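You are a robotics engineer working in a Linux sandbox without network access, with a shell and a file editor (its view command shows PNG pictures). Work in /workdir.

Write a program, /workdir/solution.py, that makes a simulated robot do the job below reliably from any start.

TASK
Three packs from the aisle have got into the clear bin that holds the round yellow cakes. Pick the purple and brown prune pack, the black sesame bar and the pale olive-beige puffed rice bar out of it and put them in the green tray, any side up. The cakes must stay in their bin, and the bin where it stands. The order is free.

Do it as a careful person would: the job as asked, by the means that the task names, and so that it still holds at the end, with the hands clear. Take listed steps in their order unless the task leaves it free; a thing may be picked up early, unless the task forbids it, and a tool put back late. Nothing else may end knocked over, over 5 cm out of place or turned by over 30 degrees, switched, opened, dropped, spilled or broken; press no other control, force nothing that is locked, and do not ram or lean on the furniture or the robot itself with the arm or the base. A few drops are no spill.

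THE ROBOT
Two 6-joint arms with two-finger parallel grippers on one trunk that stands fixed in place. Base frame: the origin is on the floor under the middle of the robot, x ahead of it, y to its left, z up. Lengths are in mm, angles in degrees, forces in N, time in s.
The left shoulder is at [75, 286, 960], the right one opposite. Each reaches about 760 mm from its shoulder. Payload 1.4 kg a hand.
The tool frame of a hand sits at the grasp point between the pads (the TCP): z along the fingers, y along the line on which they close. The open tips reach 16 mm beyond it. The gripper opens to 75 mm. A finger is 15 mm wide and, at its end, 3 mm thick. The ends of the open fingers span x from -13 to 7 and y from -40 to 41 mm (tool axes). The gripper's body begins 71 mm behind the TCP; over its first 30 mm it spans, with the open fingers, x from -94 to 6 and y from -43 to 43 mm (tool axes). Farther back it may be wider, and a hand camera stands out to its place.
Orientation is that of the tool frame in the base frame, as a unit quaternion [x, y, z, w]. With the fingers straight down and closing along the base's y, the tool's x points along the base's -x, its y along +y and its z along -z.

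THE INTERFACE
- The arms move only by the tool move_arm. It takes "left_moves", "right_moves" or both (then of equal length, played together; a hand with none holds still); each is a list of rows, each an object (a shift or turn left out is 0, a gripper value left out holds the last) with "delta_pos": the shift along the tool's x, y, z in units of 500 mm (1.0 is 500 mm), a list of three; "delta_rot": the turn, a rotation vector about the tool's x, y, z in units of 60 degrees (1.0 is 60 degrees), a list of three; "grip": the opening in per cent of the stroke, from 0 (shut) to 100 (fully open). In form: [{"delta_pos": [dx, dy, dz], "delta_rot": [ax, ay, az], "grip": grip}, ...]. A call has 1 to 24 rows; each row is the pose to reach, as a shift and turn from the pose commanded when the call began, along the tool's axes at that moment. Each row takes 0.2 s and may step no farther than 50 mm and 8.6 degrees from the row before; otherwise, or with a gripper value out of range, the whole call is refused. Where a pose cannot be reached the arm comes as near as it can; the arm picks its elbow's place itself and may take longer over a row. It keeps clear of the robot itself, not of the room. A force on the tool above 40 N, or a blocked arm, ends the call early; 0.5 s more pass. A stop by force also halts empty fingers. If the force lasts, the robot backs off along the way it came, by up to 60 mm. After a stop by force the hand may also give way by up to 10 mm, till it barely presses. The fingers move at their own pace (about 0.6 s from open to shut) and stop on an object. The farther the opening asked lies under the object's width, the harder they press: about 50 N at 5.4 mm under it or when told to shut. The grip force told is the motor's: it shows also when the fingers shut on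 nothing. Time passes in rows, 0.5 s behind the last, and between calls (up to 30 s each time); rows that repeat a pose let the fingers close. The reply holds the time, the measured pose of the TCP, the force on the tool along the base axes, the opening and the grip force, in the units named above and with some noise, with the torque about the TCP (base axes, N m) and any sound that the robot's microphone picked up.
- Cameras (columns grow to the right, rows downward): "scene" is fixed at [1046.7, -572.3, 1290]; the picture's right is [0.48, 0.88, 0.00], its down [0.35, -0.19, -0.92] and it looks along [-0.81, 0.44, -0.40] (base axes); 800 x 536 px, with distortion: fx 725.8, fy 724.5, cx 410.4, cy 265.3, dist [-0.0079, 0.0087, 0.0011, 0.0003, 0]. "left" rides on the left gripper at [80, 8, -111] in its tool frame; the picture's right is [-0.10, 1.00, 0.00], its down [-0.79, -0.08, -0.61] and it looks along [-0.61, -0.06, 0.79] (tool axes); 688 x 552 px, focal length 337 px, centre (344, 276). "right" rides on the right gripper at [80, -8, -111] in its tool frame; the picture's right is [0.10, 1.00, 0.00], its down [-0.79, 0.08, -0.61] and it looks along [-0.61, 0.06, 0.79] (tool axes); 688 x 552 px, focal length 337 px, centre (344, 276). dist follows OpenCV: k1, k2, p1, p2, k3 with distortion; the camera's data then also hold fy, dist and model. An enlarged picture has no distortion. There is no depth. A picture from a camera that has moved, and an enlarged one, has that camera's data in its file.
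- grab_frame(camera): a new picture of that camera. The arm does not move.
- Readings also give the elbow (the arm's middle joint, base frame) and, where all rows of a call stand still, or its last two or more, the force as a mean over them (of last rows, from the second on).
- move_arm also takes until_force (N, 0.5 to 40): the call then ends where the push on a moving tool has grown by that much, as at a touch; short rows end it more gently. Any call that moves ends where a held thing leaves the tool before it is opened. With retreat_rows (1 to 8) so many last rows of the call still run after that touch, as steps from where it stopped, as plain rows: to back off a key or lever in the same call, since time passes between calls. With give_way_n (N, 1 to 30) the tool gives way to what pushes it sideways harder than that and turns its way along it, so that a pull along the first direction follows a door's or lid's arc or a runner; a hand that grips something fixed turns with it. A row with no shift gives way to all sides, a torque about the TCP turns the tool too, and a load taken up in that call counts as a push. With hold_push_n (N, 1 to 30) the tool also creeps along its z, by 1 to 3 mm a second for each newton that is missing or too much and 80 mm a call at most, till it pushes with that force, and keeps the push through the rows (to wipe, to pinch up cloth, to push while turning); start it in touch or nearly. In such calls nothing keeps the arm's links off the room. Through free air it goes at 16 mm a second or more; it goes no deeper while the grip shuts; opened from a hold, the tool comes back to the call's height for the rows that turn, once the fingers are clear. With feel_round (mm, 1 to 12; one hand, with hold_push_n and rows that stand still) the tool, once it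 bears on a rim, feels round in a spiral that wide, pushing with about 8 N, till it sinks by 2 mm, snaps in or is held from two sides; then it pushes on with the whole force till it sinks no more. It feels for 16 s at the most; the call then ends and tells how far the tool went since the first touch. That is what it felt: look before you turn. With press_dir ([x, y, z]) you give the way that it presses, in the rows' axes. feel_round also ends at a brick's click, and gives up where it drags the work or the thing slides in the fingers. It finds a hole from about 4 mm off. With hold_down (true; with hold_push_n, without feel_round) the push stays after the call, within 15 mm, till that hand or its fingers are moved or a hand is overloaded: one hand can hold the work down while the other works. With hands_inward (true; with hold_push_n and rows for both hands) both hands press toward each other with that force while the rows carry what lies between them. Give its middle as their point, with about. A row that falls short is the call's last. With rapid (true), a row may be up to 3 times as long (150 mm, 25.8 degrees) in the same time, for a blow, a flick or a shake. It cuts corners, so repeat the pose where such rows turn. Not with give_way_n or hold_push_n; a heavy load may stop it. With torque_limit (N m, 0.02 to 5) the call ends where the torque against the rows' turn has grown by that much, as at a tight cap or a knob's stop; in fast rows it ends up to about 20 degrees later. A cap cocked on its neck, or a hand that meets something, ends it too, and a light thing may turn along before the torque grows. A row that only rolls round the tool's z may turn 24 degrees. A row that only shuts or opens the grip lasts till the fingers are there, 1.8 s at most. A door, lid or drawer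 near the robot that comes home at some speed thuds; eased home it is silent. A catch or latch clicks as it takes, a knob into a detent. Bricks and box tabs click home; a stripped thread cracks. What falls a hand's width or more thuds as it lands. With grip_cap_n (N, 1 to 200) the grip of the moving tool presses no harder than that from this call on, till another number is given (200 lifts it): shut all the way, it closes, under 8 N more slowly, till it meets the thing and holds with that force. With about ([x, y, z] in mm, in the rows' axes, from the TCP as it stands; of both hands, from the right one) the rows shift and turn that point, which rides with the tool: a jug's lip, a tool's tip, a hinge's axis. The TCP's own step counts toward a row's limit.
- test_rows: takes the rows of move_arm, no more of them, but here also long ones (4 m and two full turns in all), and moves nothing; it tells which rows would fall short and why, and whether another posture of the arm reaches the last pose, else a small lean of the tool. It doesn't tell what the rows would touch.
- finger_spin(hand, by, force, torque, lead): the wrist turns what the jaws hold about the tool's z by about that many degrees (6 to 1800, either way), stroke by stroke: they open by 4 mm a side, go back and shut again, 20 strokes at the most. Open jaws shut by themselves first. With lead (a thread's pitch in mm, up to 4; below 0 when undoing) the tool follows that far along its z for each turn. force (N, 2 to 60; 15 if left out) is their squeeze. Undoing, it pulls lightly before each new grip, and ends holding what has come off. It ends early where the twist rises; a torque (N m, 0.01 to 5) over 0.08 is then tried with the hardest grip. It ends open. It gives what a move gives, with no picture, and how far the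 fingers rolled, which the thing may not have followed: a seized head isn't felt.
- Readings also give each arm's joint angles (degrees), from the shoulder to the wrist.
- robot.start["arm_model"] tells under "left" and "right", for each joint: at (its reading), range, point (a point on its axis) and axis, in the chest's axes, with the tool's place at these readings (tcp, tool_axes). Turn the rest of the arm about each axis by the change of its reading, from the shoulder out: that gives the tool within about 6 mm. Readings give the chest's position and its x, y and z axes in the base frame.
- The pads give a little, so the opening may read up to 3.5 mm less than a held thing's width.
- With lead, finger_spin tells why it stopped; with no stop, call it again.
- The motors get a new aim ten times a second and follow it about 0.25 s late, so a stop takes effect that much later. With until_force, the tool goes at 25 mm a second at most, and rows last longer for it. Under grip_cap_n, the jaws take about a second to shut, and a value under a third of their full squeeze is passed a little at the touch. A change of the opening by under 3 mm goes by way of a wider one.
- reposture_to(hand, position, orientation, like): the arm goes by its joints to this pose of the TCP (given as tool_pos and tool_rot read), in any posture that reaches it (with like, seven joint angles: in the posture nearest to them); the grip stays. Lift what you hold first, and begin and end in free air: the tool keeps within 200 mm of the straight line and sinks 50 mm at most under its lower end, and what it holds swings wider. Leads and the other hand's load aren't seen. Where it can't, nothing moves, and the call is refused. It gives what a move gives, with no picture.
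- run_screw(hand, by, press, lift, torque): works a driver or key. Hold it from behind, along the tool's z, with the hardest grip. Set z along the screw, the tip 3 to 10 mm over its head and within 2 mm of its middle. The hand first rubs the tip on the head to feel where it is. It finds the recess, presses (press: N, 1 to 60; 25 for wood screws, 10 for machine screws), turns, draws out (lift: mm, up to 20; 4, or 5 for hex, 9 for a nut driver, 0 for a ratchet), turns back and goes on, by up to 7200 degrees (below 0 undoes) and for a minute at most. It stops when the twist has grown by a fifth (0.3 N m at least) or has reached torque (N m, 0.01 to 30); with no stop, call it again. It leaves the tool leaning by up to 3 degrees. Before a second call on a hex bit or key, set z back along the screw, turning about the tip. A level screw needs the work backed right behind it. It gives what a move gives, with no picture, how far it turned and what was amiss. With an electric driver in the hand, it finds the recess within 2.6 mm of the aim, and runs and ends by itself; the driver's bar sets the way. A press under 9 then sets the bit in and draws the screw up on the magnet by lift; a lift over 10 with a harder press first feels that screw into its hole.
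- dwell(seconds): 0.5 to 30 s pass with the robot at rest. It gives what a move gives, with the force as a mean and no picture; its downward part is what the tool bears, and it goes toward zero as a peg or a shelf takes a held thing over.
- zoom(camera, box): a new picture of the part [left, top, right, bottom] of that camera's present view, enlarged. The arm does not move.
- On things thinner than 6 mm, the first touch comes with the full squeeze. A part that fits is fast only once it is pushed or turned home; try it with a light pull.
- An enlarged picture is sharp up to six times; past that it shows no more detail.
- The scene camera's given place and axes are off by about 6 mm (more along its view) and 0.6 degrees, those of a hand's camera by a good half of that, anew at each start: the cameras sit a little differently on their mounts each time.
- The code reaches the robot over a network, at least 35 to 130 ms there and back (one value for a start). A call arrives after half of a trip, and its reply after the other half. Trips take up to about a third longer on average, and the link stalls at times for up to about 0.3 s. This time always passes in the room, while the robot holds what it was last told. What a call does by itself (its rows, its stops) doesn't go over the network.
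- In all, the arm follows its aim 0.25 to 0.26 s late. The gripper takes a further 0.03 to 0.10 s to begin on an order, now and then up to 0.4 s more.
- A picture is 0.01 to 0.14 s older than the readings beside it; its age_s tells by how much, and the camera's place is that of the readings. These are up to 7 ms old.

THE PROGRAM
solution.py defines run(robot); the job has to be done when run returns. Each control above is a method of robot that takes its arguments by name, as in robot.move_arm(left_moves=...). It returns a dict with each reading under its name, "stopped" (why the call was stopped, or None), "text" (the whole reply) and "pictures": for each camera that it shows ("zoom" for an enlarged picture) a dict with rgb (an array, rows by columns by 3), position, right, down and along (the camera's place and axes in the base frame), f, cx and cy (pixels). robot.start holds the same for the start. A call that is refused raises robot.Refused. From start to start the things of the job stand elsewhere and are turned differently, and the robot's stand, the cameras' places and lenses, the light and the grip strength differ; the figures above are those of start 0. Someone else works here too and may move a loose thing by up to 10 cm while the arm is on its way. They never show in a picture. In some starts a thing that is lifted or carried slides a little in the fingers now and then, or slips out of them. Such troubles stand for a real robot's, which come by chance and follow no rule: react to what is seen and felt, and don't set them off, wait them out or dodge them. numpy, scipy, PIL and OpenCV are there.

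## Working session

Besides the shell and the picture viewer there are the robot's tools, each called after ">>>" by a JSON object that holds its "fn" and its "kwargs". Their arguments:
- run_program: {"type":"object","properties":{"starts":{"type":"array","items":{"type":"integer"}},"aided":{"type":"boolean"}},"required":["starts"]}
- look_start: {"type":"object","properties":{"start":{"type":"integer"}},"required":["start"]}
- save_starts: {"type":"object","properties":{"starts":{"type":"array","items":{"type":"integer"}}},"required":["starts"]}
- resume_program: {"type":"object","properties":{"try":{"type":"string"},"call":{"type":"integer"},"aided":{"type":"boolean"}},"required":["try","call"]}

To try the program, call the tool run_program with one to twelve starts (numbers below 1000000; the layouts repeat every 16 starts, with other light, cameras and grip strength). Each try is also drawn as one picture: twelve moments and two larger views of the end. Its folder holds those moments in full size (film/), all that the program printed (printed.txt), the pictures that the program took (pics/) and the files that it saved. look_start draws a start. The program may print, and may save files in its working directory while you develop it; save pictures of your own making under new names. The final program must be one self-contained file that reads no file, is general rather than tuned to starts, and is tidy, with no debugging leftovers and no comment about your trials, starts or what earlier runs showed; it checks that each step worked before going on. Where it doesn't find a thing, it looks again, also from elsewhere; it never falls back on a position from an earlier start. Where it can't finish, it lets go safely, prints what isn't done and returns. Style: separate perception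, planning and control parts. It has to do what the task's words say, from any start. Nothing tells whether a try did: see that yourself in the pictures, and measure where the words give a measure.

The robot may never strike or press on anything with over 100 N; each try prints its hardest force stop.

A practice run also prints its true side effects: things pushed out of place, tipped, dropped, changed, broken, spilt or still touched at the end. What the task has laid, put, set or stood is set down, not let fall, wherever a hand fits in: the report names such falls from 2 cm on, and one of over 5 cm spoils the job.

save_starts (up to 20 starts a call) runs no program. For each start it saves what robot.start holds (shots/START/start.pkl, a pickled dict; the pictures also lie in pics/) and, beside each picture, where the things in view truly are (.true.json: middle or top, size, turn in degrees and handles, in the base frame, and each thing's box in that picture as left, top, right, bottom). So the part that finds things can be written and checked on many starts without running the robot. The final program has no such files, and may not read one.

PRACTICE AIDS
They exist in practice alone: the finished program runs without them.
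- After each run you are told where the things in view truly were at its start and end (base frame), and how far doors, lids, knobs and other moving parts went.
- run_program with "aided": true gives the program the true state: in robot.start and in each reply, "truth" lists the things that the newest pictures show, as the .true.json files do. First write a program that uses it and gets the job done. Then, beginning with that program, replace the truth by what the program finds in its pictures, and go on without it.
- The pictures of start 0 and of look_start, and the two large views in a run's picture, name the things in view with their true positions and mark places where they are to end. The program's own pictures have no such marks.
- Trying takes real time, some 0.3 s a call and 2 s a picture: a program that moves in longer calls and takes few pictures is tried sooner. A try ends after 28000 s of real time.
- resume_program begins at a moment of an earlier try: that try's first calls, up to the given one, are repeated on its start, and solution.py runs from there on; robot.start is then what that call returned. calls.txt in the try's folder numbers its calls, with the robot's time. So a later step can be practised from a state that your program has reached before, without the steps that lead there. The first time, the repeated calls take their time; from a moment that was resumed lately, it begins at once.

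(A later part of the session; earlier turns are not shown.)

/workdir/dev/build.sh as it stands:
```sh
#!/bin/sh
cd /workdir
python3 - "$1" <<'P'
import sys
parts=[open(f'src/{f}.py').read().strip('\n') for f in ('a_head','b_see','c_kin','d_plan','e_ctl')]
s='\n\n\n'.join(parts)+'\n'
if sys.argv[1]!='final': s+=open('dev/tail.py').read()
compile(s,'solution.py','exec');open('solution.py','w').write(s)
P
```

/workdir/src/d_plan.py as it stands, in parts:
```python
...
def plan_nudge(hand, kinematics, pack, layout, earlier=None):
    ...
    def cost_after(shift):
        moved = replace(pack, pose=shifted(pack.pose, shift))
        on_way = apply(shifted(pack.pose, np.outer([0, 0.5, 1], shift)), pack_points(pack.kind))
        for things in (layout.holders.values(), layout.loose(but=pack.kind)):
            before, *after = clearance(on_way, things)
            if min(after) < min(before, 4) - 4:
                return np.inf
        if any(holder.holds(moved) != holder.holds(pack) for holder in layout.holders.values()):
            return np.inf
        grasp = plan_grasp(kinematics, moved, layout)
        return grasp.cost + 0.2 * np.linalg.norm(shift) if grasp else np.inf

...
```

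```bash
cd /workdir; cat src/b_see.py
```

```text
# ======================================================================================
# Perception
# ======================================================================================

PALE, GREY, BLACK, PURPLE, BROWN, RUST, ORANGE, OLIVE, GREEN, OTHER, HIDDEN = range(11)

# Ranges of hue, saturation and brightness, all reckoned against the colour of the counter.
PALETTE = {GREY: ((-180, 180), (0, 0.17), (0, 9)),
           PALE: ((-180, 180), (0, 0.17), (0.72, 9)),
           BLACK: ((-180, 180), (0, 0.22), (0, 0.53)),
           PURPLE: ((30, 85), (0.15, 9), (0, 1.05)),
           BROWN: ((-58, 20), (0.11, 0.46), (0, 0.9)),
           RUST: ((-48, -10), (0.46, 9), (0, 9)),
           ORANGE: ((-78, -48), (0.42, 9), (0.62, 9)),
           OLIVE: ((-122, -68), (0.12, 0.5), (0.3, 1.02)),
           GREEN: ((-170, -135), (0.2, 9), (0, 1.0))}
KEY_COLOURS = {RICE: [OLIVE], SESAME: [BLACK], PRUNE: [PURPLE, BROWN], CAKE: [ORANGE]}
TILT_ERROR, HEIGHT_ERROR = 4.0, 14.0      # how far a hand usually is from its readings
BIN_MIDDLE = make_pose(np.eye(3), [0, 0, COUNTER_Z + SIZE[BIN][2] / 2 - FLOOR_Z])      # from its floor
DEBUG = []


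def grown(mask, size):
    return cv2.dilate(np.uint8(mask), cv2.getStructuringElement(cv2.MORPH_ELLIPSE, (size, size))) > 0


class View:
    """A picture from a hand camera, with every pixel named by its colour."""

    def __init__(self, picture, tool, seat, screens):
        """The screens are clouds of points, in the tool frame, around whatever hides a part of it."""
        self.tool, self.camera = tool, tool @ seat
        self.focus, self.centre = picture["f"], np.array([picture["cx"], picture["cy"]])
        self.rgb = cv2.GaussianBlur(np.float32(picture["rgb"]), (0, 0), 1.2) + 4
        hidden = np.zeros(self.rgb.shape[:2], np.uint8)
        for points in screens:
            cv2.fillConvexPoly(hidden, cv2.convexHull(np.int32(self.pixels(apply(tool, points)))), 1)
        hidden = grown(hidden, 15)
        hidden[[0, -1]] = hidden[:, [0, -1]] = True
        self.unscreened = self.name_colours(hidden)
        self.colours = np.where(hidden, HIDDEN, self.unscreened)

    def name_colours(self, hidden):
        """The grey gripper tells the colour cast, and the counter the brightness."""
        height, width = hidden.shape
        gripper = self.rgb[-height // 7:, width * 2 // 5:width * 3 // 5].mean((0, 1))
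        balanced = self.rgb / np.float32(gripper / gripper[1] * [1.03, 1, 0.93])
        shown = balanced[~hidden][::7]
        neutral = shown[shown.max(1) < 1.13 * shown.min(1)].max(1)
        red, green, blue = cv2.split(balanced)
        chroma = np.log(red / green) + 1j * np.log(blue / green)
        brightness = np.maximum.reduce([red, green, blue]) / max(np.percentile(np.r_[neutral, 0], 80), 130)
        measures = np.angle(chroma, deg=True), np.abs(chroma), brightness
        colours = np.full(hidden.shape, OTHER, np.uint8)
        for colour, ranges in PALETTE.items():
            fits = [(low <= measure) & (measure <= high) for measure, (low, high) in zip(measures, ranges)]
            colours[np.all(fits, 0)] = colour
        return colours

    def move(self, motion):
        self.tool, self.camera = motion @ self.tool, motion @ self.camera

    def pixels(self, points):
        seen = (points - self.camera[:3, 3]) @ self.camera[:3, :3]
        return self.centre + self.focus * seen[..., :2] / np.maximum(seen[..., 2:], 1)

    def rays(self, pixels):
        return np.c_[(pixels - self.centre) / self.focus, np.ones(len(pixels))] @ self.camera[:3, :3].T

    def places(self, pixels, height):
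        """Where the rays of the pixels come down to a height."""
        rays = self.rays(pixels)
        return self.camera[:3, 3] + rays * (height - self.camera[2, 3]) / np.minimum(rays[:, 2:], -0.01)

    def meet(self, rays, poses, height):
        """Where rays from the camera meet a level in the frame of each pose, given in that frame."""
        rays, eye = rays @ poses[:, :3, :3], (self.camera[:3, 3] - poses[:, None, :3, 3]) @ poses[:, :3, :3]
        return eye[..., :2] + rays[..., :2] * (height - eye[..., 2:]) / np.minimum(rays[..., 2:], -0.01)

    def slant(self, points):
        """How far from straight down the points are seen."""
        away = points - self.camera[:3, 3]
        return np.degrees(np.arctan2(np.linalg.norm(away[..., :2], axis=-1), -away[..., 2]))

    @staticmethod
    def sample(image, pixels):
        column, row = np.moveaxis(np.rint(pixels).astype(int), -1, 0)
        return image[row.clip(0, image.shape[0] - 1), column.clip(0, image.shape[1] - 1)]

    def colours_at(self, points):
        return self.sample(self.colours, self.pixels(points))

    def places_of(self, colours, height, spacing, blur=7):
        """A lattice of the places at a height that lie on or beside a patch of the colours."""
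        patch = cv2.blur(np.float32(np.isin(self.colours, colours)), (blur, blur))[::3, ::3] > 0.6
        places = self.places(np.argwhere(patch)[:, ::-1] * 3, height)
        cells = np.unique(np.rint(places[self.slant(places) < 58, :2] / spacing), axis=0)
        return np.unique((cells[:, None] + grid([-1, 0, 1], [-1, 0, 1])).reshape(-1, 2), axis=0) * spacing


class HandCamera:
    """Turns pictures into views, and learns from the fingertips how it sits on its mount."""

    def __init__(self, picture, tool):
        self.mount = np.linalg.inv(tool) @ self.given_pose(picture)
        self.offsets = []

    @staticmethod
    def given_pose(picture):
        axes = Rotation.from_matrix(np.transpose([picture["right"], picture["down"], picture["along"]]))
        return make_pose(axes.as_matrix(), picture["position"])

    def tool_reading(self, picture):
        return self.given_pose(picture) @ np.linalg.inv(self.mount)

    def view(self, picture, tool, opening, load=None):
        """The load is a cloud of points around what the hand holds, in the tool frame."""
        screens = [finger_points(opening, -1), finger_points(opening, 1), palm_points(opening)]
        screens += [] if load is None else [load]
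        view = View(picture, tool, self.seat(), screens)
        if load is None and opening > 60:
            self.sight_fingertips(view, opening)
            view.camera = tool @ self.seat()
        return view

    def seat(self):
        return shifted(self.mount, np.median(self.offsets, axis=0) if self.offsets else 0)

    def sight_fingertips(self, view, opening):
        tips = grid([6], [-opening / 2 - 1.6, opening / 2 + 1.6], [TIP])
        pixels = [self.apex(view, *pixel) for pixel in np.rint(view.pixels(apply(view.tool, tips))).astype(int)]
        if None in pixels:
            return
        rays = view.rays(np.array(pixels)) @ view.tool[:3, :3]
        across = np.vstack([np.cross(np.eye(3), ray) for ray in rays])
        wanted = np.cross(rays, tips - self.mount[:3, 3]).ravel()
        offset = np.linalg.lstsq(across, wanted, rcond=None)[0]
        if np.linalg.norm(across @ offset - wanted) < 1 and np.linalg.norm(offset) < 15:
            self.offsets.append(offset)

    @staticmethod
    def apex(view, column, row, reach=26):
        """The pixel at the point of the finger near this one, if the point stands out clearly."""
        dark = view.unscreened[row - reach:row + 2 * reach, column - reach:column + reach] == BLACK
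        _, patches = cv2.connectedComponents(np.uint8(dark))
        finger = dark & (patches == np.bincount(patches[-1][dark[-1]], minlength=1).argmax())
        widths = finger.sum(1)
        top = np.argmax(widths >= 2)
        if not (0 < top < 2 * reach and 4 <= widths[top + 3] <= 11 and 10 <= widths[top + 14] <= 22):
            return None
        return column - reach + np.flatnonzero(finger[top + 2]).mean(), row - reach + top - 0.5


def refine(rate, poses, spread, rounds, keep, brood):
    """The best pose and its rating, bred from the given poses by ever smaller random changes.

    The spread gives the first changes: three shifts and three turns, along a pose's own axes.
    """
    chance, ratings = np.random.default_rng(0), rate(poses)
    for shrink in np.geomspace(1, 0.15, rounds):
        best = np.argsort(-ratings)[:keep]
        changes = chance.normal(size=(brood, 6)) * chance.choice([0.2, 1], (brood, 6)) * spread * shrink
        young = poses[np.resize(best, brood)] @ make_pose(turn(changes[:, 3:]), changes[:, :3])
        poses, ratings = np.concatenate([poses[best], young]), np.r_[ratings[best], rate(young)]
    return poses[ratings.argmax()], ratings.max()


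def clusters(poses, ratings, count, radius):
    """Groups of the best rated poses, each around another place."""
    groups = []
    while len(poses) and len(groups) < count:
        near = np.linalg.norm(poses[:, :2, 3] - poses[ratings.argmax(), :2, 3], axis=1) < radius
        groups.append(poses[near][np.argsort(-ratings[near])[:20]])
        poses, ratings = poses[~near], ratings[~near]
    return groups


class Stencil:
    """Points on and around a pack, each with what every colour there says for or against it."""

    def __init__(self, kind, spacing):
        half = np.array(SIZE[kind][:2]) / 2
        steps = (np.arange(spacing / 2, size + 12, spacing) for size in half)
        self.points = grid(*(np.r_[-step, step] for step in steps), [0])
        x, y = self.points[:, :2].T
        self.body = (np.abs(x) < half[0]) & (np.abs(y) < half[1])
        self.votes = np.zeros((len(x), HIDDEN + 1))
        self.votes[self.body, :HIDDEN] = np.where(np.abs(y[self.body, None]) < 14, -0.7, -0.35)
        waist = self.body & (np.abs(y) > 8), {PALE: -0.1, GREEN: -0.1}       # a gripped pack stays narrow
        for zone, votes in [waist, *self.zones(kind, x, y)]:
            for colour, vote in votes.items():
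                self.votes[zone, colour] = vote
        central = 1.2 - 0.15 * (x / half[0]) ** 2 - 0.45 * (y / half[1]) ** 2
        self.votes *= np.where(self.body, central, 1)[:, None] / self.body.sum()

        side, along, out = grid([-1, 1], np.linspace(-40, 40, 7), half[1] + [8, 16]).T
        self.flanks = np.c_[along, side * out, 0 * side]
        self.ground = np.zeros(HIDDEN + 1)
        self.ground[[PALE, GREEN]] = 1
        self.ground[[OLIVE, PURPLE, ORANGE]] = 0.5
        self.ground[[BROWN, GREY, HIDDEN]] = 0.17
        self.ground[KEY_COLOURS[kind]] = 0

    def zones(self, kind, x, y):
        body, around = self.body, ~self.body
        if kind == RICE:
            label = (np.abs(x) < 27) & (np.abs(y) < 17)
            return [(body, {OLIVE: 1, GREY: -0.3}), (label, {PALE: 0.5, GREY: 0.5, OTHER: 0.3}),
                    (around, {OLIVE: -0.7})]
        if kind == SESAME:
            lettering = (np.abs(x) < 42) & (np.abs(y) < 20)
            return [(body, {BLACK: 1, GREY: 0}), (lettering, {GREY: 0.7, PALE: 0.3, OTHER: 0}),
                    (around, {BLACK: -1, OTHER: -0.5})]
        if kind == PRUNE:
            return [(body, {PURPLE: 0.5, BROWN: 0.7, RUST: 0, GREY: -0.1, BLACK: -0.2, OTHER: -0.2}),
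                    (body & (x > 12), {PURPLE: 1.6, BROWN: 0.2}),
                    (around, {PURPLE: -1, BROWN: -0.5, OTHER: -0.5})]
        return [(body, dict.fromkeys((PALE, GREY, BROWN, RUST, OTHER), 0)),
                (np.hypot(x, y) < 29, {ORANGE: 1.8, PALE: -0.5, GREY: -0.5, OTHER: -0.5}),
                (body & (np.abs(x) > 30), {RUST: 1.2, BROWN: 0.8}), (around, {ORANGE: -1, OTHER: -0.5})]

    def rate(self, view, poses):
        colours = view.colours_at(apply(poses, self.points))
        return self.votes[np.arange(len(self.points)), colours].sum(-1)

    def lies_free(self, view, poses):
        """From 0 to 1: how much counter or tray shows on both sides, not the floor or a heap."""
        ground = self.ground[view.colours_at(apply(poses, self.flanks))]
        return ground.reshape(ground.shape[:-1] + (2, -1)).mean(-1).min(-1)

    def shown(self, view, poses):
        return (view.colours_at(apply(poses, self.points[self.body])) != HIDDEN).mean(-1)


stencil = cache(Stencil)


def find_packs(view, kind, possible=None, last=None):
    """Whatever looks like a lying pack of that kind, the best first.

    possible tells of poses whether the pack could lie there; last is where it lay before.
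    """
    rough, fine = stencil(kind, 10), stencil(kind, 2.5)
    height = FLOOR_Z + SIZE[kind][2] / 2
    seeds = [] if last is None else [last.pose[None]]
    poses = flat_poses(view.places_of(KEY_COLOURS[kind], height, 12), height,
                       np.arange(0, 360 if kind == PRUNE else 180, 20))
    poses = poses[possible(poses)] if possible and len(poses) else poses
    if len(poses):
        ratings = rough.rate(view, poses)
        seeds += clusters(poses[ratings > 0.1], ratings[ratings > 0.1], 8 if kind == CAKE else 3, 50)

    found = []
    for seed in seeds:
        pose, rating = refine(lambda trials: fine.rate(view, trials), seed, (6, 6, 0, 0, 0, 9), 8, 4, 32)
        if view.slant(pose[:3, 3]) < (58 if last else 52):
            found.append(Thing(kind, pose, rating, fine.shown(view, pose)))
    return sorted(found, key=lambda thing: -thing.score)


def plainly_shown(view, thing):
    """Whether a pack or a cake could not be overlooked where it last lay."""
    return stencil(thing.kind, 10).shown(view, thing.pose) > 0.75 and view.slant(thing.pose[:3, 3]) < 48


def in_fingers(view, kind):
    """Whether a pack of that kind shows just ahead of the fingertips."""
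    points = apply(view.tool, grid(range(14, 39, 3), range(-14, 15, 2), [4]))
    return np.isin(view.sample(view.unscreened, view.pixels(points)), KEY_COLOURS[kind]).mean() > 0.2


def find_cakes(view):
    cakes = []
    for cake in find_packs(view, CAKE):
        if cake.shown > 0.55 and cake.score > 0.42 * cake.shown and not any(other.holds(cake) for other in cakes):
            cakes.append(cake)
    return cakes


def unlikeliness(poses, kind, last=None):
    """Squared deviations of poses of the bin or the tray from standing level where it last stood."""
    tilt = np.degrees(np.linalg.norm(poses[:, 2, :2], axis=1))
    total = (tilt / TILT_ERROR) ** 2 + ((poses[:, 2, 3] - COUNTER_Z - SIZE[kind][2] / 2) / HEIGHT_ERROR) ** 2
    if last is not None:
        twist = (yaw_of(poses) - yaw_of(last.pose) + 180) % 360 - 180
        change = (level_distance(poses, last.pose) / 20) ** 2 + (twist / 5) ** 2
        total += 3 * np.log1p(change / 3)
    return total


def skewed(view, poses, pivot, count):
    """Poses tilted and raised at random in such a way that the pivot keeps its place in the picture."""
    errors = np.random.default_rng(0).normal(size=(count, 6)) * [TILT_ERROR, TILT_ERROR, 2, 3, 3, HEIGHT_ERROR]
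    swing, toward_eye = turn(errors[:, :3]), view.camera[:3, 3] - pivot
    shift = errors[:, 3:] * [1, 1, 0] + errors[:, 5:] * toward_eye / toward_eye[2]
    return make_pose(swing, pivot + shift - swing @ pivot) @ poses[np.arange(count) % len(poses)]


def best_of(poses, rate, count):
    ratings = np.concatenate([rate(part) for part in np.array_split(poses, len(poses) // 2000 + 1)])
    return poses[np.argsort(-ratings)[:count]]


def tray_outline(view):
    """Rays along the outside of the tray's green, and which of them graze its true edge."""
    green = view.colours == GREEN
    solid = ~grown(~green, 17)
    _, patches = cv2.connectedComponents(np.uint8(grown(~grown(~green, 5), 5)))
    sizes = np.bincount(patches[solid], minlength=1)
    if sizes.max() < 300:
        return None
    green = np.isin(patches, np.flatnonzero(sizes > sizes.max() / 30))
    hull = cv2.fillConvexPoly(np.uint8(green), cv2.convexHull(cv2.findNonZero(np.uint8(green))), 1)
    outline = np.argwhere(green & grown(~green, 3) & grown(hull == 0, 7))[:, ::-1]
    outline = outline[np.random.default_rng(0).permutation(len(outline))[:200]]
    return view.rays(outline), ~view.sample(grown(view.colours == HIDDEN, 9), outline)


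def find_tray(view, last):
    """The tray as it appears from the view's camera pose, with its tilt and height, or None."""
    height, half = COUNTER_Z + SIZE[TRAY][2] / 2, np.array(SIZE[TRAY]) / 2
    outline, places = tray_outline(view), view.places_of([GREEN], height, 16, blur=15)
    if outline is None or outline[1].sum() < 40 or not len(places):
        return None
    rays, true_edge = outline

    def misfits(poses, count=None):
        outside = np.min([box_distance(np.abs(view.meet(rays[:count], poses, level)) - half[:2] + inset + TRAY_CORNER)
                          for level, inset in ((half[2], 0), (-half[2], TRAY_TAPER))], 0) - TRAY_CORNER
        return np.where(true_edge[:count], np.abs(outside), np.maximum(outside, 0))

    def rate(poses, scale=1.5, count=None):
        inside = view.colours_at(apply(poses, grid([-90, 0, 90], [-80, 0, 80], [0])))
        return (-40 * np.log1p((misfits(poses, count) / scale) ** 2).mean(-1)
                - 2 * (inside == PALE).sum(-1) - unlikeliness(poses, TRAY, last))

    seeds = best_of(flat_poses(places, height, np.arange(-90, 90, 9) + (yaw_of(last.pose) if last else 0)),
                    lambda poses: rate(poses, 8, 50), 12)
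    seeds = skewed(view, np.array([*seeds, *([last.pose] if last else [])]), np.r_[np.median(places, 0), height], 3000)
    seeds = best_of(seeds, lambda poses: rate(poses, 4, 80), 200)
    lengthwise = np.abs(seeds[:, :3, 0] @ seeds[0, :3, 0]) > 0.7
    pose, _ = max((refine(rate, seeds[group], (5, 5, 7, 2.5, 2.5, 2), 16, 10, 100)
                   for group in (lengthwise, ~lengthwise) if group.any()), key=lambda result: result[1])
    rim = grid(np.linspace(-1, 1, 9), np.linspace(-1, 1, 9), [1])
    rim = apply(pose, rim[np.abs(rim[:, :2]).max(1) == 1] * half)
    return Thing(TRAY, pose, (misfits(pose[None])[0, true_edge] < 2.5).mean(),
                 (view.colours_at(rim) != HIDDEN).mean())


class BinEdges:
    """The faint marks of the clear bin: its rims are dark lines, and its walls dim the counter."""

    def __init__(self, view, spacing, reach):
        self.view, self.reach = view, reach
        self.light = cv2.GaussianBlur(np.log(view.rgb[..., 0]), (0, 0), reach / 6)
        self.darkest = cv2.erode(self.light, np.ones((reach - 4, reach - 4)))
        self.plain = ~grown(~np.isin(view.colours, (PALE, GREY, BLACK, GREEN)), 9)
        x, y = np.array(SIZE[BIN][:2]) / 2 - WALL / 2
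        top, front, inner_x, inner_y = RIM_Z - FLOOR_Z, FRONT_RIM_Z - FLOOR_Z, x - WALL / 2, y - WALL / 2
        lines = [((x, -y, top), (x, y, top))]
        for side in (-1, 1):
            lines += [((35 - x, side * y, top), (x, side * y, top)),
                      ((-x, side * y, 1), (-x, side * y, front)),
                      ((side * inner_x, -y, 0), (side * inner_x, y, 0)),
                      ((-x, side * inner_y, 0), (x, side * inner_y, 0))]
        chains = [np.linspace(a, b, int(np.linalg.norm(np.subtract(a, b)) / spacing) + 1) for a, b in lines]
        self.points = np.vstack([(chain[:-1] + chain[1:]) / 2 for chain in chains])
        self.ahead = np.vstack([chain[1:] for chain in chains])

    def agreement(self, floors):
        """How well the picture bears out a bin with the middle of its floor at each pose."""
        view = self.view
        here, ahead, above = (view.pixels(apply(floors, points))
                              for points in (self.points, self.ahead, self.points + [0, 0, 5]))
        across = (ahead - here)[..., ::-1] * [1, -1]
        toward_wall = np.sign((across * (above - here)).sum(-1))
        across *= (self.reach * toward_wall / (np.linalg.norm(across, axis=-1) + 1e-9))[..., None]
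        bare, dimmed = view.sample(self.light, here - across), view.sample(self.light, here + across)
        step = view.sample(self.light, here - across / 2) - view.sample(self.light, here + across / 2)
        line = np.maximum(np.minimum(bare, dimmed) - view.sample(self.darkest, here) - 0.012, 0)
        contrast = np.where(self.points[:, 2] == 0, step, line) / 0.05
        return (2 * contrast / (1 + contrast ** 2) * view.sample(self.plain, here)).mean(-1)

    def shown(self, floor):
        return self.view.sample(self.plain, self.view.pixels(apply(floor, self.points))).mean()


def fit_bin(view, floors, support, seeds, tries):
    """The bin as it appears from the view's camera pose, sought around level poses of its floor.

    support rates poses of the floor by the bin's contents, at a spacing of the points compared.
    So many of the best poses seed so many tries with a tilt and a height; with no tries it stays level.
    """
    rough, fine = BinEdges(view, 18, 8), BinEdges(view, 8, 5)

    def rate(trials, edges=rough, spacing=10):
        return edges.agreement(trials) + support(trials, spacing) - 0.005 * unlikeliness(trials @ BIN_MIDDLE, BIN)

    floors = best_of(best_of(floors, lambda trials: support(trials, 10), 5000), rate, seeds)
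    for count in (tries, 3000, 3000) if tries else ():
        trials = skewed(view, floors[:seeds], floors[:seeds, :3, 3].mean(0), count)
        floors = best_of(np.concatenate([floors, trials]), rate, tries // 15)
    spread = (4, 4, 5, 2, 2, 1.2) if tries else (4, 4, 0, 0, 0, 1.2)
    floor, _ = refine(lambda trials: rate(trials, fine, 5), floors, spread, 12, 20, 240 if tries else 60)
    return Thing(BIN, floor @ BIN_MIDDLE, fine.agreement(floor) / max(fine.shown(floor), 0.1), fine.shown(floor))


def find_bin(view):
    """The clear bin around the cakes and the packs that lie beside them, or None."""
    cakes = find_cakes(view)
    if not cakes:
        return None

    def near(kind, poses):
        return (cakes[0].outside_by(poses[:, :3, 3]) < 230) & (stencil(kind, 10).lies_free(view, poses) > 0.17)

    packs = [pack for kind in PACKS for pack in find_packs(view, kind, partial(near, kind))[:1]]
    contents = cakes + [pack for pack in packs if pack.score > 0.35 and pack.shown > 0.7]
    rays = np.vstack([thing.corners() for thing in contents]) - view.camera[:3, 3]

    def support(floors, _):
        places = view.meet(rays, floors, 12).reshape(len(floors), len(contents), 4, 2)
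        return -0.003 * (np.abs(places) - np.array(SIZE[BIN][:2]) / 2).max((2, 3)).clip(0, 25).sum(1)

    steps = np.arange(-130, 131, 10)
    floors = flat_poses(cakes[0].xy + grid(steps, steps), FLOOR_Z, np.arange(-90, 91, 4))
    seen = fit_bin(view, floors, support, 300, 40000)
    return seen if seen.score > 0.5 and seen.shown > 0.4 else None


def find_bin_again(view, layout, level):
    """The bin near its known place, with its contents as they lay before, or None."""
    last, reach = layout.holders[BIN], 60 if level else 108
    floor = last.pose @ np.linalg.inv(BIN_MIDDLE)
    contents = [(thing.kind, np.linalg.inv(floor) @ thing.pose) for thing in layout.loose()
                if last.holds(thing) and view.slant(thing.pose[:3, 3]) < (55 if level else 66)]

    def likeness(floors, spacing):
        return sum(stencil(kind, spacing).rate(view, floors @ place).clip(0) for kind, place in contents)

    def support(floors, spacing):
        strayed = level_distance(floors, floor) / reach, yaw_of(np.linalg.inv(floor) @ floors) / 14
        return 0.003 * spacing ** 2 * likeness(floors, spacing) - 0.06 * np.hypot(*strayed) ** 2

    steps = np.linspace(-reach, reach, 25)
    floors = flat_poses(last.xy + grid(steps, steps), FLOOR_Z, yaw_of(floor) + np.arange(-9, 10, 3))
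    seen = fit_bin(view, floors, support, 30, 0 if level else 6000)
    found = seen.pose @ np.linalg.inv(BIN_MIDDLE)
    shown = sum(stencil(kind, 10).shown(view, found @ place) for kind, place in contents)
    DEBUG.append((round(seen.score,2), round(seen.shown,2), round(likeness(found, 5),2), round(shown,2)))
    borne_out = likeness(found, 5) > 0.1 + 0.2 * shown or seen.shown > 0.3 and shown < 1
    return seen if seen.score > 0.45 and borne_out else None


def levelled(thing):
    """The bin or the tray stood upright on the counter where it was seen."""
    foot = apply(thing.pose, thing.half[None] * [0, 0, -1])[0]
    return replace(thing, pose=flat_poses(foot[:2], COUNTER_Z + thing.half[2], yaw_of(thing.pose))[0])


class Tracker:
    """Keeps the layout up to date from one view to the next.

    A hand is not quite where it reads, and by how much changes with the arm's posture.  So each
    view is first moved till the bin or the tray in it stands where it is known to stand.
    """

    def __init__(self):
        self.layout = Layout()

    def sight_holder(self, view, reading, holder):
        """Line up a view, made at a reading of the tool's pose, with a holder; tell if that was seen."""
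        return self.sight_tray(view, reading) if holder == TRAY else self.sight_bin(view, reading)

    def anchor(self, view, reading, seen):
        """Line the view up with a seen holder.  If that takes too large a shift, the holder was moved."""
        last = self.layout.holders.get(seen.kind)
        motion = (last or levelled(seen)).pose @ np.linalg.inv(seen.pose)
        tool = motion @ view.tool
        twist = turn_vector(tool[:3, :3] @ reading[:3, :3].T)[2]
        if last is None or level_distance(tool, reading) > 52 or abs(twist) > 12:
            swing = about("z", -twist)
            motion = make_pose(swing, (reading[:3, 3] - swing @ tool[:3, 3]) * [1, 1, 0]) @ motion
            self.move_holder(replace(seen, pose=motion @ seen.pose))
        view.move(motion)

    def move_holder(self, holder):
        last = self.layout.holders.get(holder.kind, holder)
        for thing in filter(last.holds, self.layout.loose()):
            thing.pose = holder.pose @ np.linalg.inv(last.pose) @ thing.pose
        self.layout.holders[holder.kind] = holder

    def sight_tray(self, view, reading):
        layout, last = self.layout, self.layout.holders.get(TRAY)
        seen = find_tray(view, last)
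        if seen is None or seen.score < 0.85 or seen.shown < (0.2 if last else 0.5):
            return False
        self.anchor(view, reading, seen)
        if last is None:
            places = view.places_of([OTHER], COUNTER_Z, 15, blur=21)
            places = np.c_[places, np.full(len(places), COUNTER_Z)]
            layout.goods = places[np.abs(layout.holders[TRAY].outside_by(places) - 125) < 125]
        if BIN in layout.holders and seen.shown > 0.4 and view.camera[2, 3] > RIM_Z + 130:
            self.move_holder(find_bin_again(view, layout, level=True) or layout.holders[BIN])
        return True

    def sight_bin(self, view, reading):
        seen = find_bin_again(view, self.layout, level=False) if BIN in self.layout.holders else find_bin(view)
        if seen:
            self.anchor(view, reading, seen)
        return seen is not None

    def sight_contents(self, view, kinds, holder):
        """Bring the things of those kinds up to date from a view that is lined up with the holder."""
        for kind in kinds:
            if kind != CAKE:
                self.sight_pack(view, kind, holder)
            elif holder.kind == BIN:
                hidden = [old for old in self.layout.cakes if not plainly_shown(view, old)]
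                self.layout.cakes = hidden + [cake for cake in find_cakes(view)
                                              if holder.holds(cake) and not any(old.holds(cake) for old in hidden)]

    def sight_pack(self, view, kind, holder):
        """Find a pack in the viewed holder or, if it is missing, on the open counter."""
        layout, last, rough = self.layout, self.layout.packs.get(kind), stencil(kind, 10)
        if last and any(other.holds(last) for other in layout.holders.values() if other is not holder):
            return
        if last and not plainly_shown(view, last):
            return

        def inside(poses):
            return holder.outside_by(poses[..., :3, 3]) < (0 if holder.kind == TRAY else -15)

        def on_counter(poses):
            return self.between_holders(poses[..., :3, 3]) & (rough.lies_free(view, poses) > 0.55)

        def credit(pack):
            if last and level_distance(pack.pose, last.pose) < 30 and abs(pack.pose[:, 0] @ last.pose[:, 0]) > 0.9:
                return pack.score + 0.12
            if inside(pack.pose):
                return pack.score * (1 if holder.kind == TRAY else min(0.5 + rough.lies_free(view, pack.pose) / 0.6, 1))
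            return 0.6 * pack.score * (pack.shown > 0.85 and on_counter(pack.pose))

        for possible in (inside, on_counter):
            pack = max(find_packs(view, kind, possible, last), key=credit, default=None)
            if pack and credit(pack) > 0.22:
                layout.packs[kind] = pack
                return
        layout.packs.pop(kind, None)

    def between_holders(self, places):
        """Whether places lie on the stretch of counter that the bin and the tray take up."""
        corners = np.vstack([holder.corners()[:, :2] for holder in self.layout.holders.values()])
        faces = ConvexHull(corners).equations
        return (places[..., :2] @ faces[:, :2].T + faces[:, 2]).max(-1) < 80
```

```bash
cd /workdir; cat dev/tail.py; cat dev/brief.py; cat dev/moved.py; cat dev/show.py; cat dev/t5.py; ls runs
```

```text
# ---- development logging ----
import pickle,sys,traceback,time
_run=run
def _thing(o):
    k={'egg cake pack':CAKE,'returns tray':TRAY,'egg yolk cake bin':BIN}.get(o['name'],o['name'])
    if 'corners' in o:
        c=np.array(o['corners']);u=c[1]-c[0]+c[2]-c[3];v=c[2]-c[1]+c[3]-c[0];u=max(u,v,key=np.linalg.norm);o=dict(o,yaw=np.degrees(np.arctan2(u[1],u[0])))
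    if k in SIZE: return Thing(k,make_pose(about('z',o.get('yaw',-90)+(90 if k==BIN else 0)),np.array(o['centre'])+([1.5,0,0] if k==BIN else 0)))
def run(robot):
    import copy
    real=sys.stdout;F=open('out.txt','w',1)
    class Tee:
        def write(s,x): real.write(x);F.write(x)
        def flush(s): pass
    sys.stdout=Tee()
    def P(*a): print(*a,file=F)
    np.set_printoptions(precision=0,suppress=True,linewidth=200,formatter={'float':lambda x:f'{x:.0f}'})
    LOG=[];S={'t':0,'n':0}
    class R:
        start=robot.start;Refused=robot.Refused
        def move_arm(s,**k):
            r=robot.move_arm(**k);S['t']=r['t'];S['r']=r;S['n']+=1
            extra=[l for l in r['text'].split('\n') if l and not l.startswith(('left','right','chest','t:'))]
            if extra:P('      !!',extra)
            return r
        def dwell(s,**k):
            r=robot.dwell(**k);S['t']=r['t'];S['n']+=1;return r
        def grab_frame(s,camera):
            r=robot.grab_frame(camera=camera);S['g']=r;S['n']+=1;return r
    def wrap(cls,name,after):
        f=getattr(cls,name)
        def g(self,*a,**k):
            try: return f(self,*a,**k)
            finally: after(self,*a,**k)
        setattr(cls,name,g)
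    def moved(name):
        def after(s,*a,**k):
            P(f"  #{S['n']} {S['t']:.0f}s {s.hand[0]} {name}",s.pose[:3,3],'lag',(s.pose-s.aim)[:3,3],f'{angle_between(s.pose,s.aim):.1f}deg op {s.opening}',*(['goal',(s.pose-a[0])[:3,3],f'{angle_between(s.pose,a[0]):.1f}deg','read z',s.reading[2,3]] if name=='touch_down' else []))
        return after
    for n in('cruise','steer','touch_down','pinch','release','withdraw','lift_off'): wrap(Arm,n,moved(n))
    look=Job.look
    sh=Tracker.sight_holder
    def sh2(*a):
        S['sighted']=sh(*a);return S['sighted']
    Tracker.sight_holder=sh2
    EXTRA=[];av=Arm.view
    def av2(arm):
        v=av(arm)
        if sys._getframe(1).f_code.co_name!='look':
            p=dict(S['g']['pictures'][arm.hand]);cv2.imwrite(f"x{S['n']:03d}.jpg",p['rgb'][...,::-1])
        if arm.grasp: P('     in_fingers',in_fingers(v,arm.grasp.kind),arm.opening)
        return v
    Arm.view=av2
    def look2(job,arm,holders,*a):
        holder=holders[0];S['sighted']=None
        before=copy.deepcopy(job.tracker);corr=arm.kinematics.correction.copy();cam=copy.deepcopy(arm.camera);t0=time.process_time()
        res=look(job,arm,holders,*a)
        L=job.layout;g=S['g'];p=dict(g['pictures'][arm.hand]);p['rgb']=cv2.imencode('.png',p['rgb'])[1]
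        c=arm.kinematics.correction
        pack=lambda t:(t.kind,t.pose.copy(),t.score,t.shown)
        lay=lambda L:dict(things=[pack(t) for t in [*L.holders.values(),*L.loose()]],goods=L.goods.copy())
        LOG.append(dict(tag=f"#{S['n']}",cam=arm.hand,pic=p,truth=g.get('truth'),holder=holder,opening=arm.opening,corr=corr,corr2=c.copy(),seat=arm.camera.seat(),offsets=list(cam.offsets),pose=arm.pose,reading=arm.reading,
                        grasp=arm.grasp and (arm.grasp.kind,arm.grasp.tool,arm.grasp.grip),before=lay(before.layout),after=lay(L)))
        T=[t for t in map(_thing,g.get('truth') or []) if t]
        out=[]
        for t in [*L.holders.values(),*L.loose()]:
            m=min((u for u in T if u.kind==t.kind),key=lambda u:np.linalg.norm(u.xy-t.xy),default=None)
            out.append(f"{t.kind[:3]}{t.xy}{yaw_of(t.pose):.0f} s{t.score:.2f}/{t.shown:.1f}"+(f" E{t.xy-m.xy}{(yaw_of(t.pose)-yaw_of(m.pose)+90)%180-90:.0f}" if m else ''))
        P(f"LOOK {len(LOG)-1} #{S['n']} cpu{time.process_time()-t0:.1f} {holder} {'' if S['sighted'] else 'UNSIGHTED '}corr{c[:3,3]}{turn_vector(c[:3,:3])} |",' | '.join(out))
        return res
    Job.look=look2
    co=Job.carry_out
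    def co2(job,m):
        if len(job.handled)>=globals().get('STOP_AFTER',99): raise KeyError('stop')
        P(f"MOVE {m.hand} {m.grasp.kind} grasp {m.grasp.cost:.0f} op {m.grasp.opening} spot {m.spot.cost:.0f}",m.spot.pack[:2,3],len(m.later));return co(job,m)
    Job.carry_out=co2
    sl=Job.slide
    def sl2(job,arm,n):
        P(f"MOVE nudge {n.hand} {n.kind} {n.cost:.0f}",n.shift);return sl(job,arm,n)
    Job.slide=sl2
    ap=Job.approach
    def ap2(job,arm,plan,renew):
        def r2(p):
            p=renew(p);P(f"     plan",p.tool[:3,3],f'head {yaw_of(p.tool):.0f} lean {np.degrees(np.arcsin(p.tool[2,0])):.0f} roll {np.degrees(np.arcsin(p.tool[2,1])):.0f} cost {p.cost:.0f} drift {drift(arm.pose,p.tool):.0f}');return p
        return ap(job,arm,plan,r2)
    Job.approach=ap2
    try: _run(R())
    except Exception: print(traceback.format_exc())
    finally:
        print(f"t={S['t']:.0f} calls={S['n']} looks={len(LOG)}")
        pickle.dump((LOG,{k:v for k,v in robot.start.items() if k!='pictures'}),open('log.pkl','wb'));sys.stdout=real
# python3 dev/brief.py run first_look last_look [things]
import sys,re,glob
L=open(glob.glob(f'/workdir/runs/*{sys.argv[1]}')[-1]+'/out.txt').read().split('\n');a,b=int(sys.argv[2]),int(sys.argv[3]);keep=sys.argv[4].split(',') if len(sys.argv)>4 else ['tra','bin','puf','ses','pru']
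n=0;last=''
for l in L:
    if l.startswith('LOOK'):
        n=int(l.split()[1]);p=l.split(' | ');l=' | '.join([re.sub(r' cpu\S+','',p[0])]+[x for x in p[1:] if x[:3] in keep])
    if a<=n<=b and 'withdraw' not in l: print(l)
# python3 dev/moved.py run,run : true movements between looks
__name__='x';exec(open('dev/show.py').read())
np.set_printoptions(formatter={'float':lambda x:f'{x:.0f}'})
for d in sys.argv[1].split(','):
    LOG,_=load(d);last={};out=[];held=None
    for i,e in enumerate(LOG):
        now=e['grasp'] and e['grasp'][0]
        if now: last.pop(now,None)
        if now!=held and now: out.append(f"<{i}{e['cam'][0]}:{now[:3]}>")
        held=now
        for t in filter(None,map(thing,e.get('truth') or [])):
            k=t.kind+('' if t.kind!=CAKE else str(int(t.xy[0]>540)))
            if k==now:continue
            if k in last and np.linalg.norm(t.xy-last[k].xy)>(1.5 if k==BIN else 4 if k==TRAY else 9): out.append(f"{i}:{k[:3]}{t.xy-last[k].xy}{(yaw_of(t.pose)-yaw_of(last[k].pose)+90)%180-90:.0f}")
            last[k]=t
    print(d,' '.join(out))
# python3 dev/show.py run idx,idx,... cols w [c]  -> pics/m.jpg with overlay (c = colour classes too)
exec(open('dev/common.py').read())
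def lay(d):
    L=Layout(goods=d['goods'].copy())
    for k,p,s,sh in d['things']:
        t=Thing(k,p.copy(),s,sh)
        if k==CAKE:L.cakes.append(t)
        elif k in PACKS:L.packs[k]=t
        else:L.holders[k]=t
    return L
def logview(e,after=True,corr=None):
    p=pic(e);T=corrected(e['reading'],e['corr2' if after else 'corr'] if corr is None else corr);o=e['opening']
    sc=[finger_points(o,-1),finger_points(o,1),palm_points(o)]
    if e['grasp']: sc.append(apply(np.linalg.inv(e['grasp'][2]),pack_points(e['grasp'][0])))
    return View(p,T,e['seat'],sc),T
def overlay(e,v=None,L=None):
    v=v or logview(e)[0];im=pic(e)['rgb'][...,::-1].copy();L=L or lay(e['after'])
    for t in L.loose(): draw(im,v,t,{CAKE:(0,140,255),RICE:(0,255,255),SESAME:(255,255,255),PRUNE:(255,0,255)}[t.kind])
    for t in L.holders.values():
        draw(im,v,t,(0,0,255),1)
        if t.kind==BIN:draw(im,v,t,(255,0,0),-1)
    return im
def load(d): return pickle.load(open(glob.glob(f'/workdir/runs/*{d}')[-1]+'/log.pkl','rb'))
if __name__=='__main__':
    LOG,st=load(sys.argv[1]);idx=[]
    for x in sys.argv[2].split(','):
        idx+=range(*map(int,x.split(':'))) if ':' in x else [int(x)]
    ims=[];lab=[]
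    for i in idx:
        if i>=len(LOG):continue
        e=LOG[i];ims.append(overlay(e));lab.append(f"{i} {e['tag']} {e['cam']}")
        if len(sys.argv)>5: ims.append(COL[logview(e)[0].colours]);lab.append('')
    cv2.imwrite('pics/m.jpg',montage(ims,int(sys.argv[3]),int(sys.argv[4]),lab))
__name__='x';exec(open('dev/show.py').read())
LOG,st=load('012_start28');A={h:Kinematics(st,h,22) for h in('left','right')}
for dx in (30,20,14,10,5,0,-5,-10,-14):
    L=lay(LOG[5]['after']);p=L.packs[RICE];p.pose[0,3]+=dx;t0=time.time()
    g=plan_grasp(A['right'],p,L);n=plan_clearing(A,p,L)
    print(L.holders[BIN].local(p.pose[:3,3]),g and round(g.cost),n and (n.hand,round(n.cost),n.shift,round(yaw_of(n.tool))),round(time.time()-t0,1))
002_start0
003_start0
003_start14
004_start1
005_start1
006_start2
006_start3
006_start4
006_start6
007_start10
007_start11
007_start12
007_start13
007_start5
007_start7
007_start8
007_start9
008_start13
008_start6
008_start9
009_start0
009_start3
010_start1
010_start12
010_start2
010_start6
011_start2
011_start22
012_start19
012_start23
012_start26
012_start27
012_start28
012_start29
012_start30
012_start31
```

```bash
cd /workdir; export OMP_NUM_THREADS=1 OPENBLAS_NUM_THREADS=1; sed -i 's/return grasp.cost + 0.2 \* np.linalg.norm(shift) if grasp else np.inf/return grasp.cost + 0.2 * np.abs(shift @ pack.pose[:3, :3]).sum() if grasp else np.inf/' src/d_plan.py; dev/build.sh; python3 dev/t5.py
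```

```text
[-86.65  42.91 -45.  ] 15 None 1.5
[-96.65  43.05 -45.  ] 26 None 1.5
[-102.65   43.13  -45.  ] 33 None 1.5
[-106.65   43.18  -45.  ] 37 None 1.5
[-111.65   43.25  -45.  ] 48 ('right', 14, array([44.99,  0.97,  0.  ]), 151) 6.7
[-116.65   43.32  -45.  ] None ('right', 15, array([44.99,  0.97,  0.  ]), 150) 6.7
[-121.65   43.39  -45.  ] None ('right', 20, array([44.99,  0.97,  0.  ]), -179) 6.6
[-126.65   43.45  -45.  ] None ('right', 29, array([44.99,  0.97,  0.  ]), 180) 6.5
[-130.65   43.51  -45.  ] None ('right', 38, array([44.99,  0.97,  0.  ]), 180) 5.4
```

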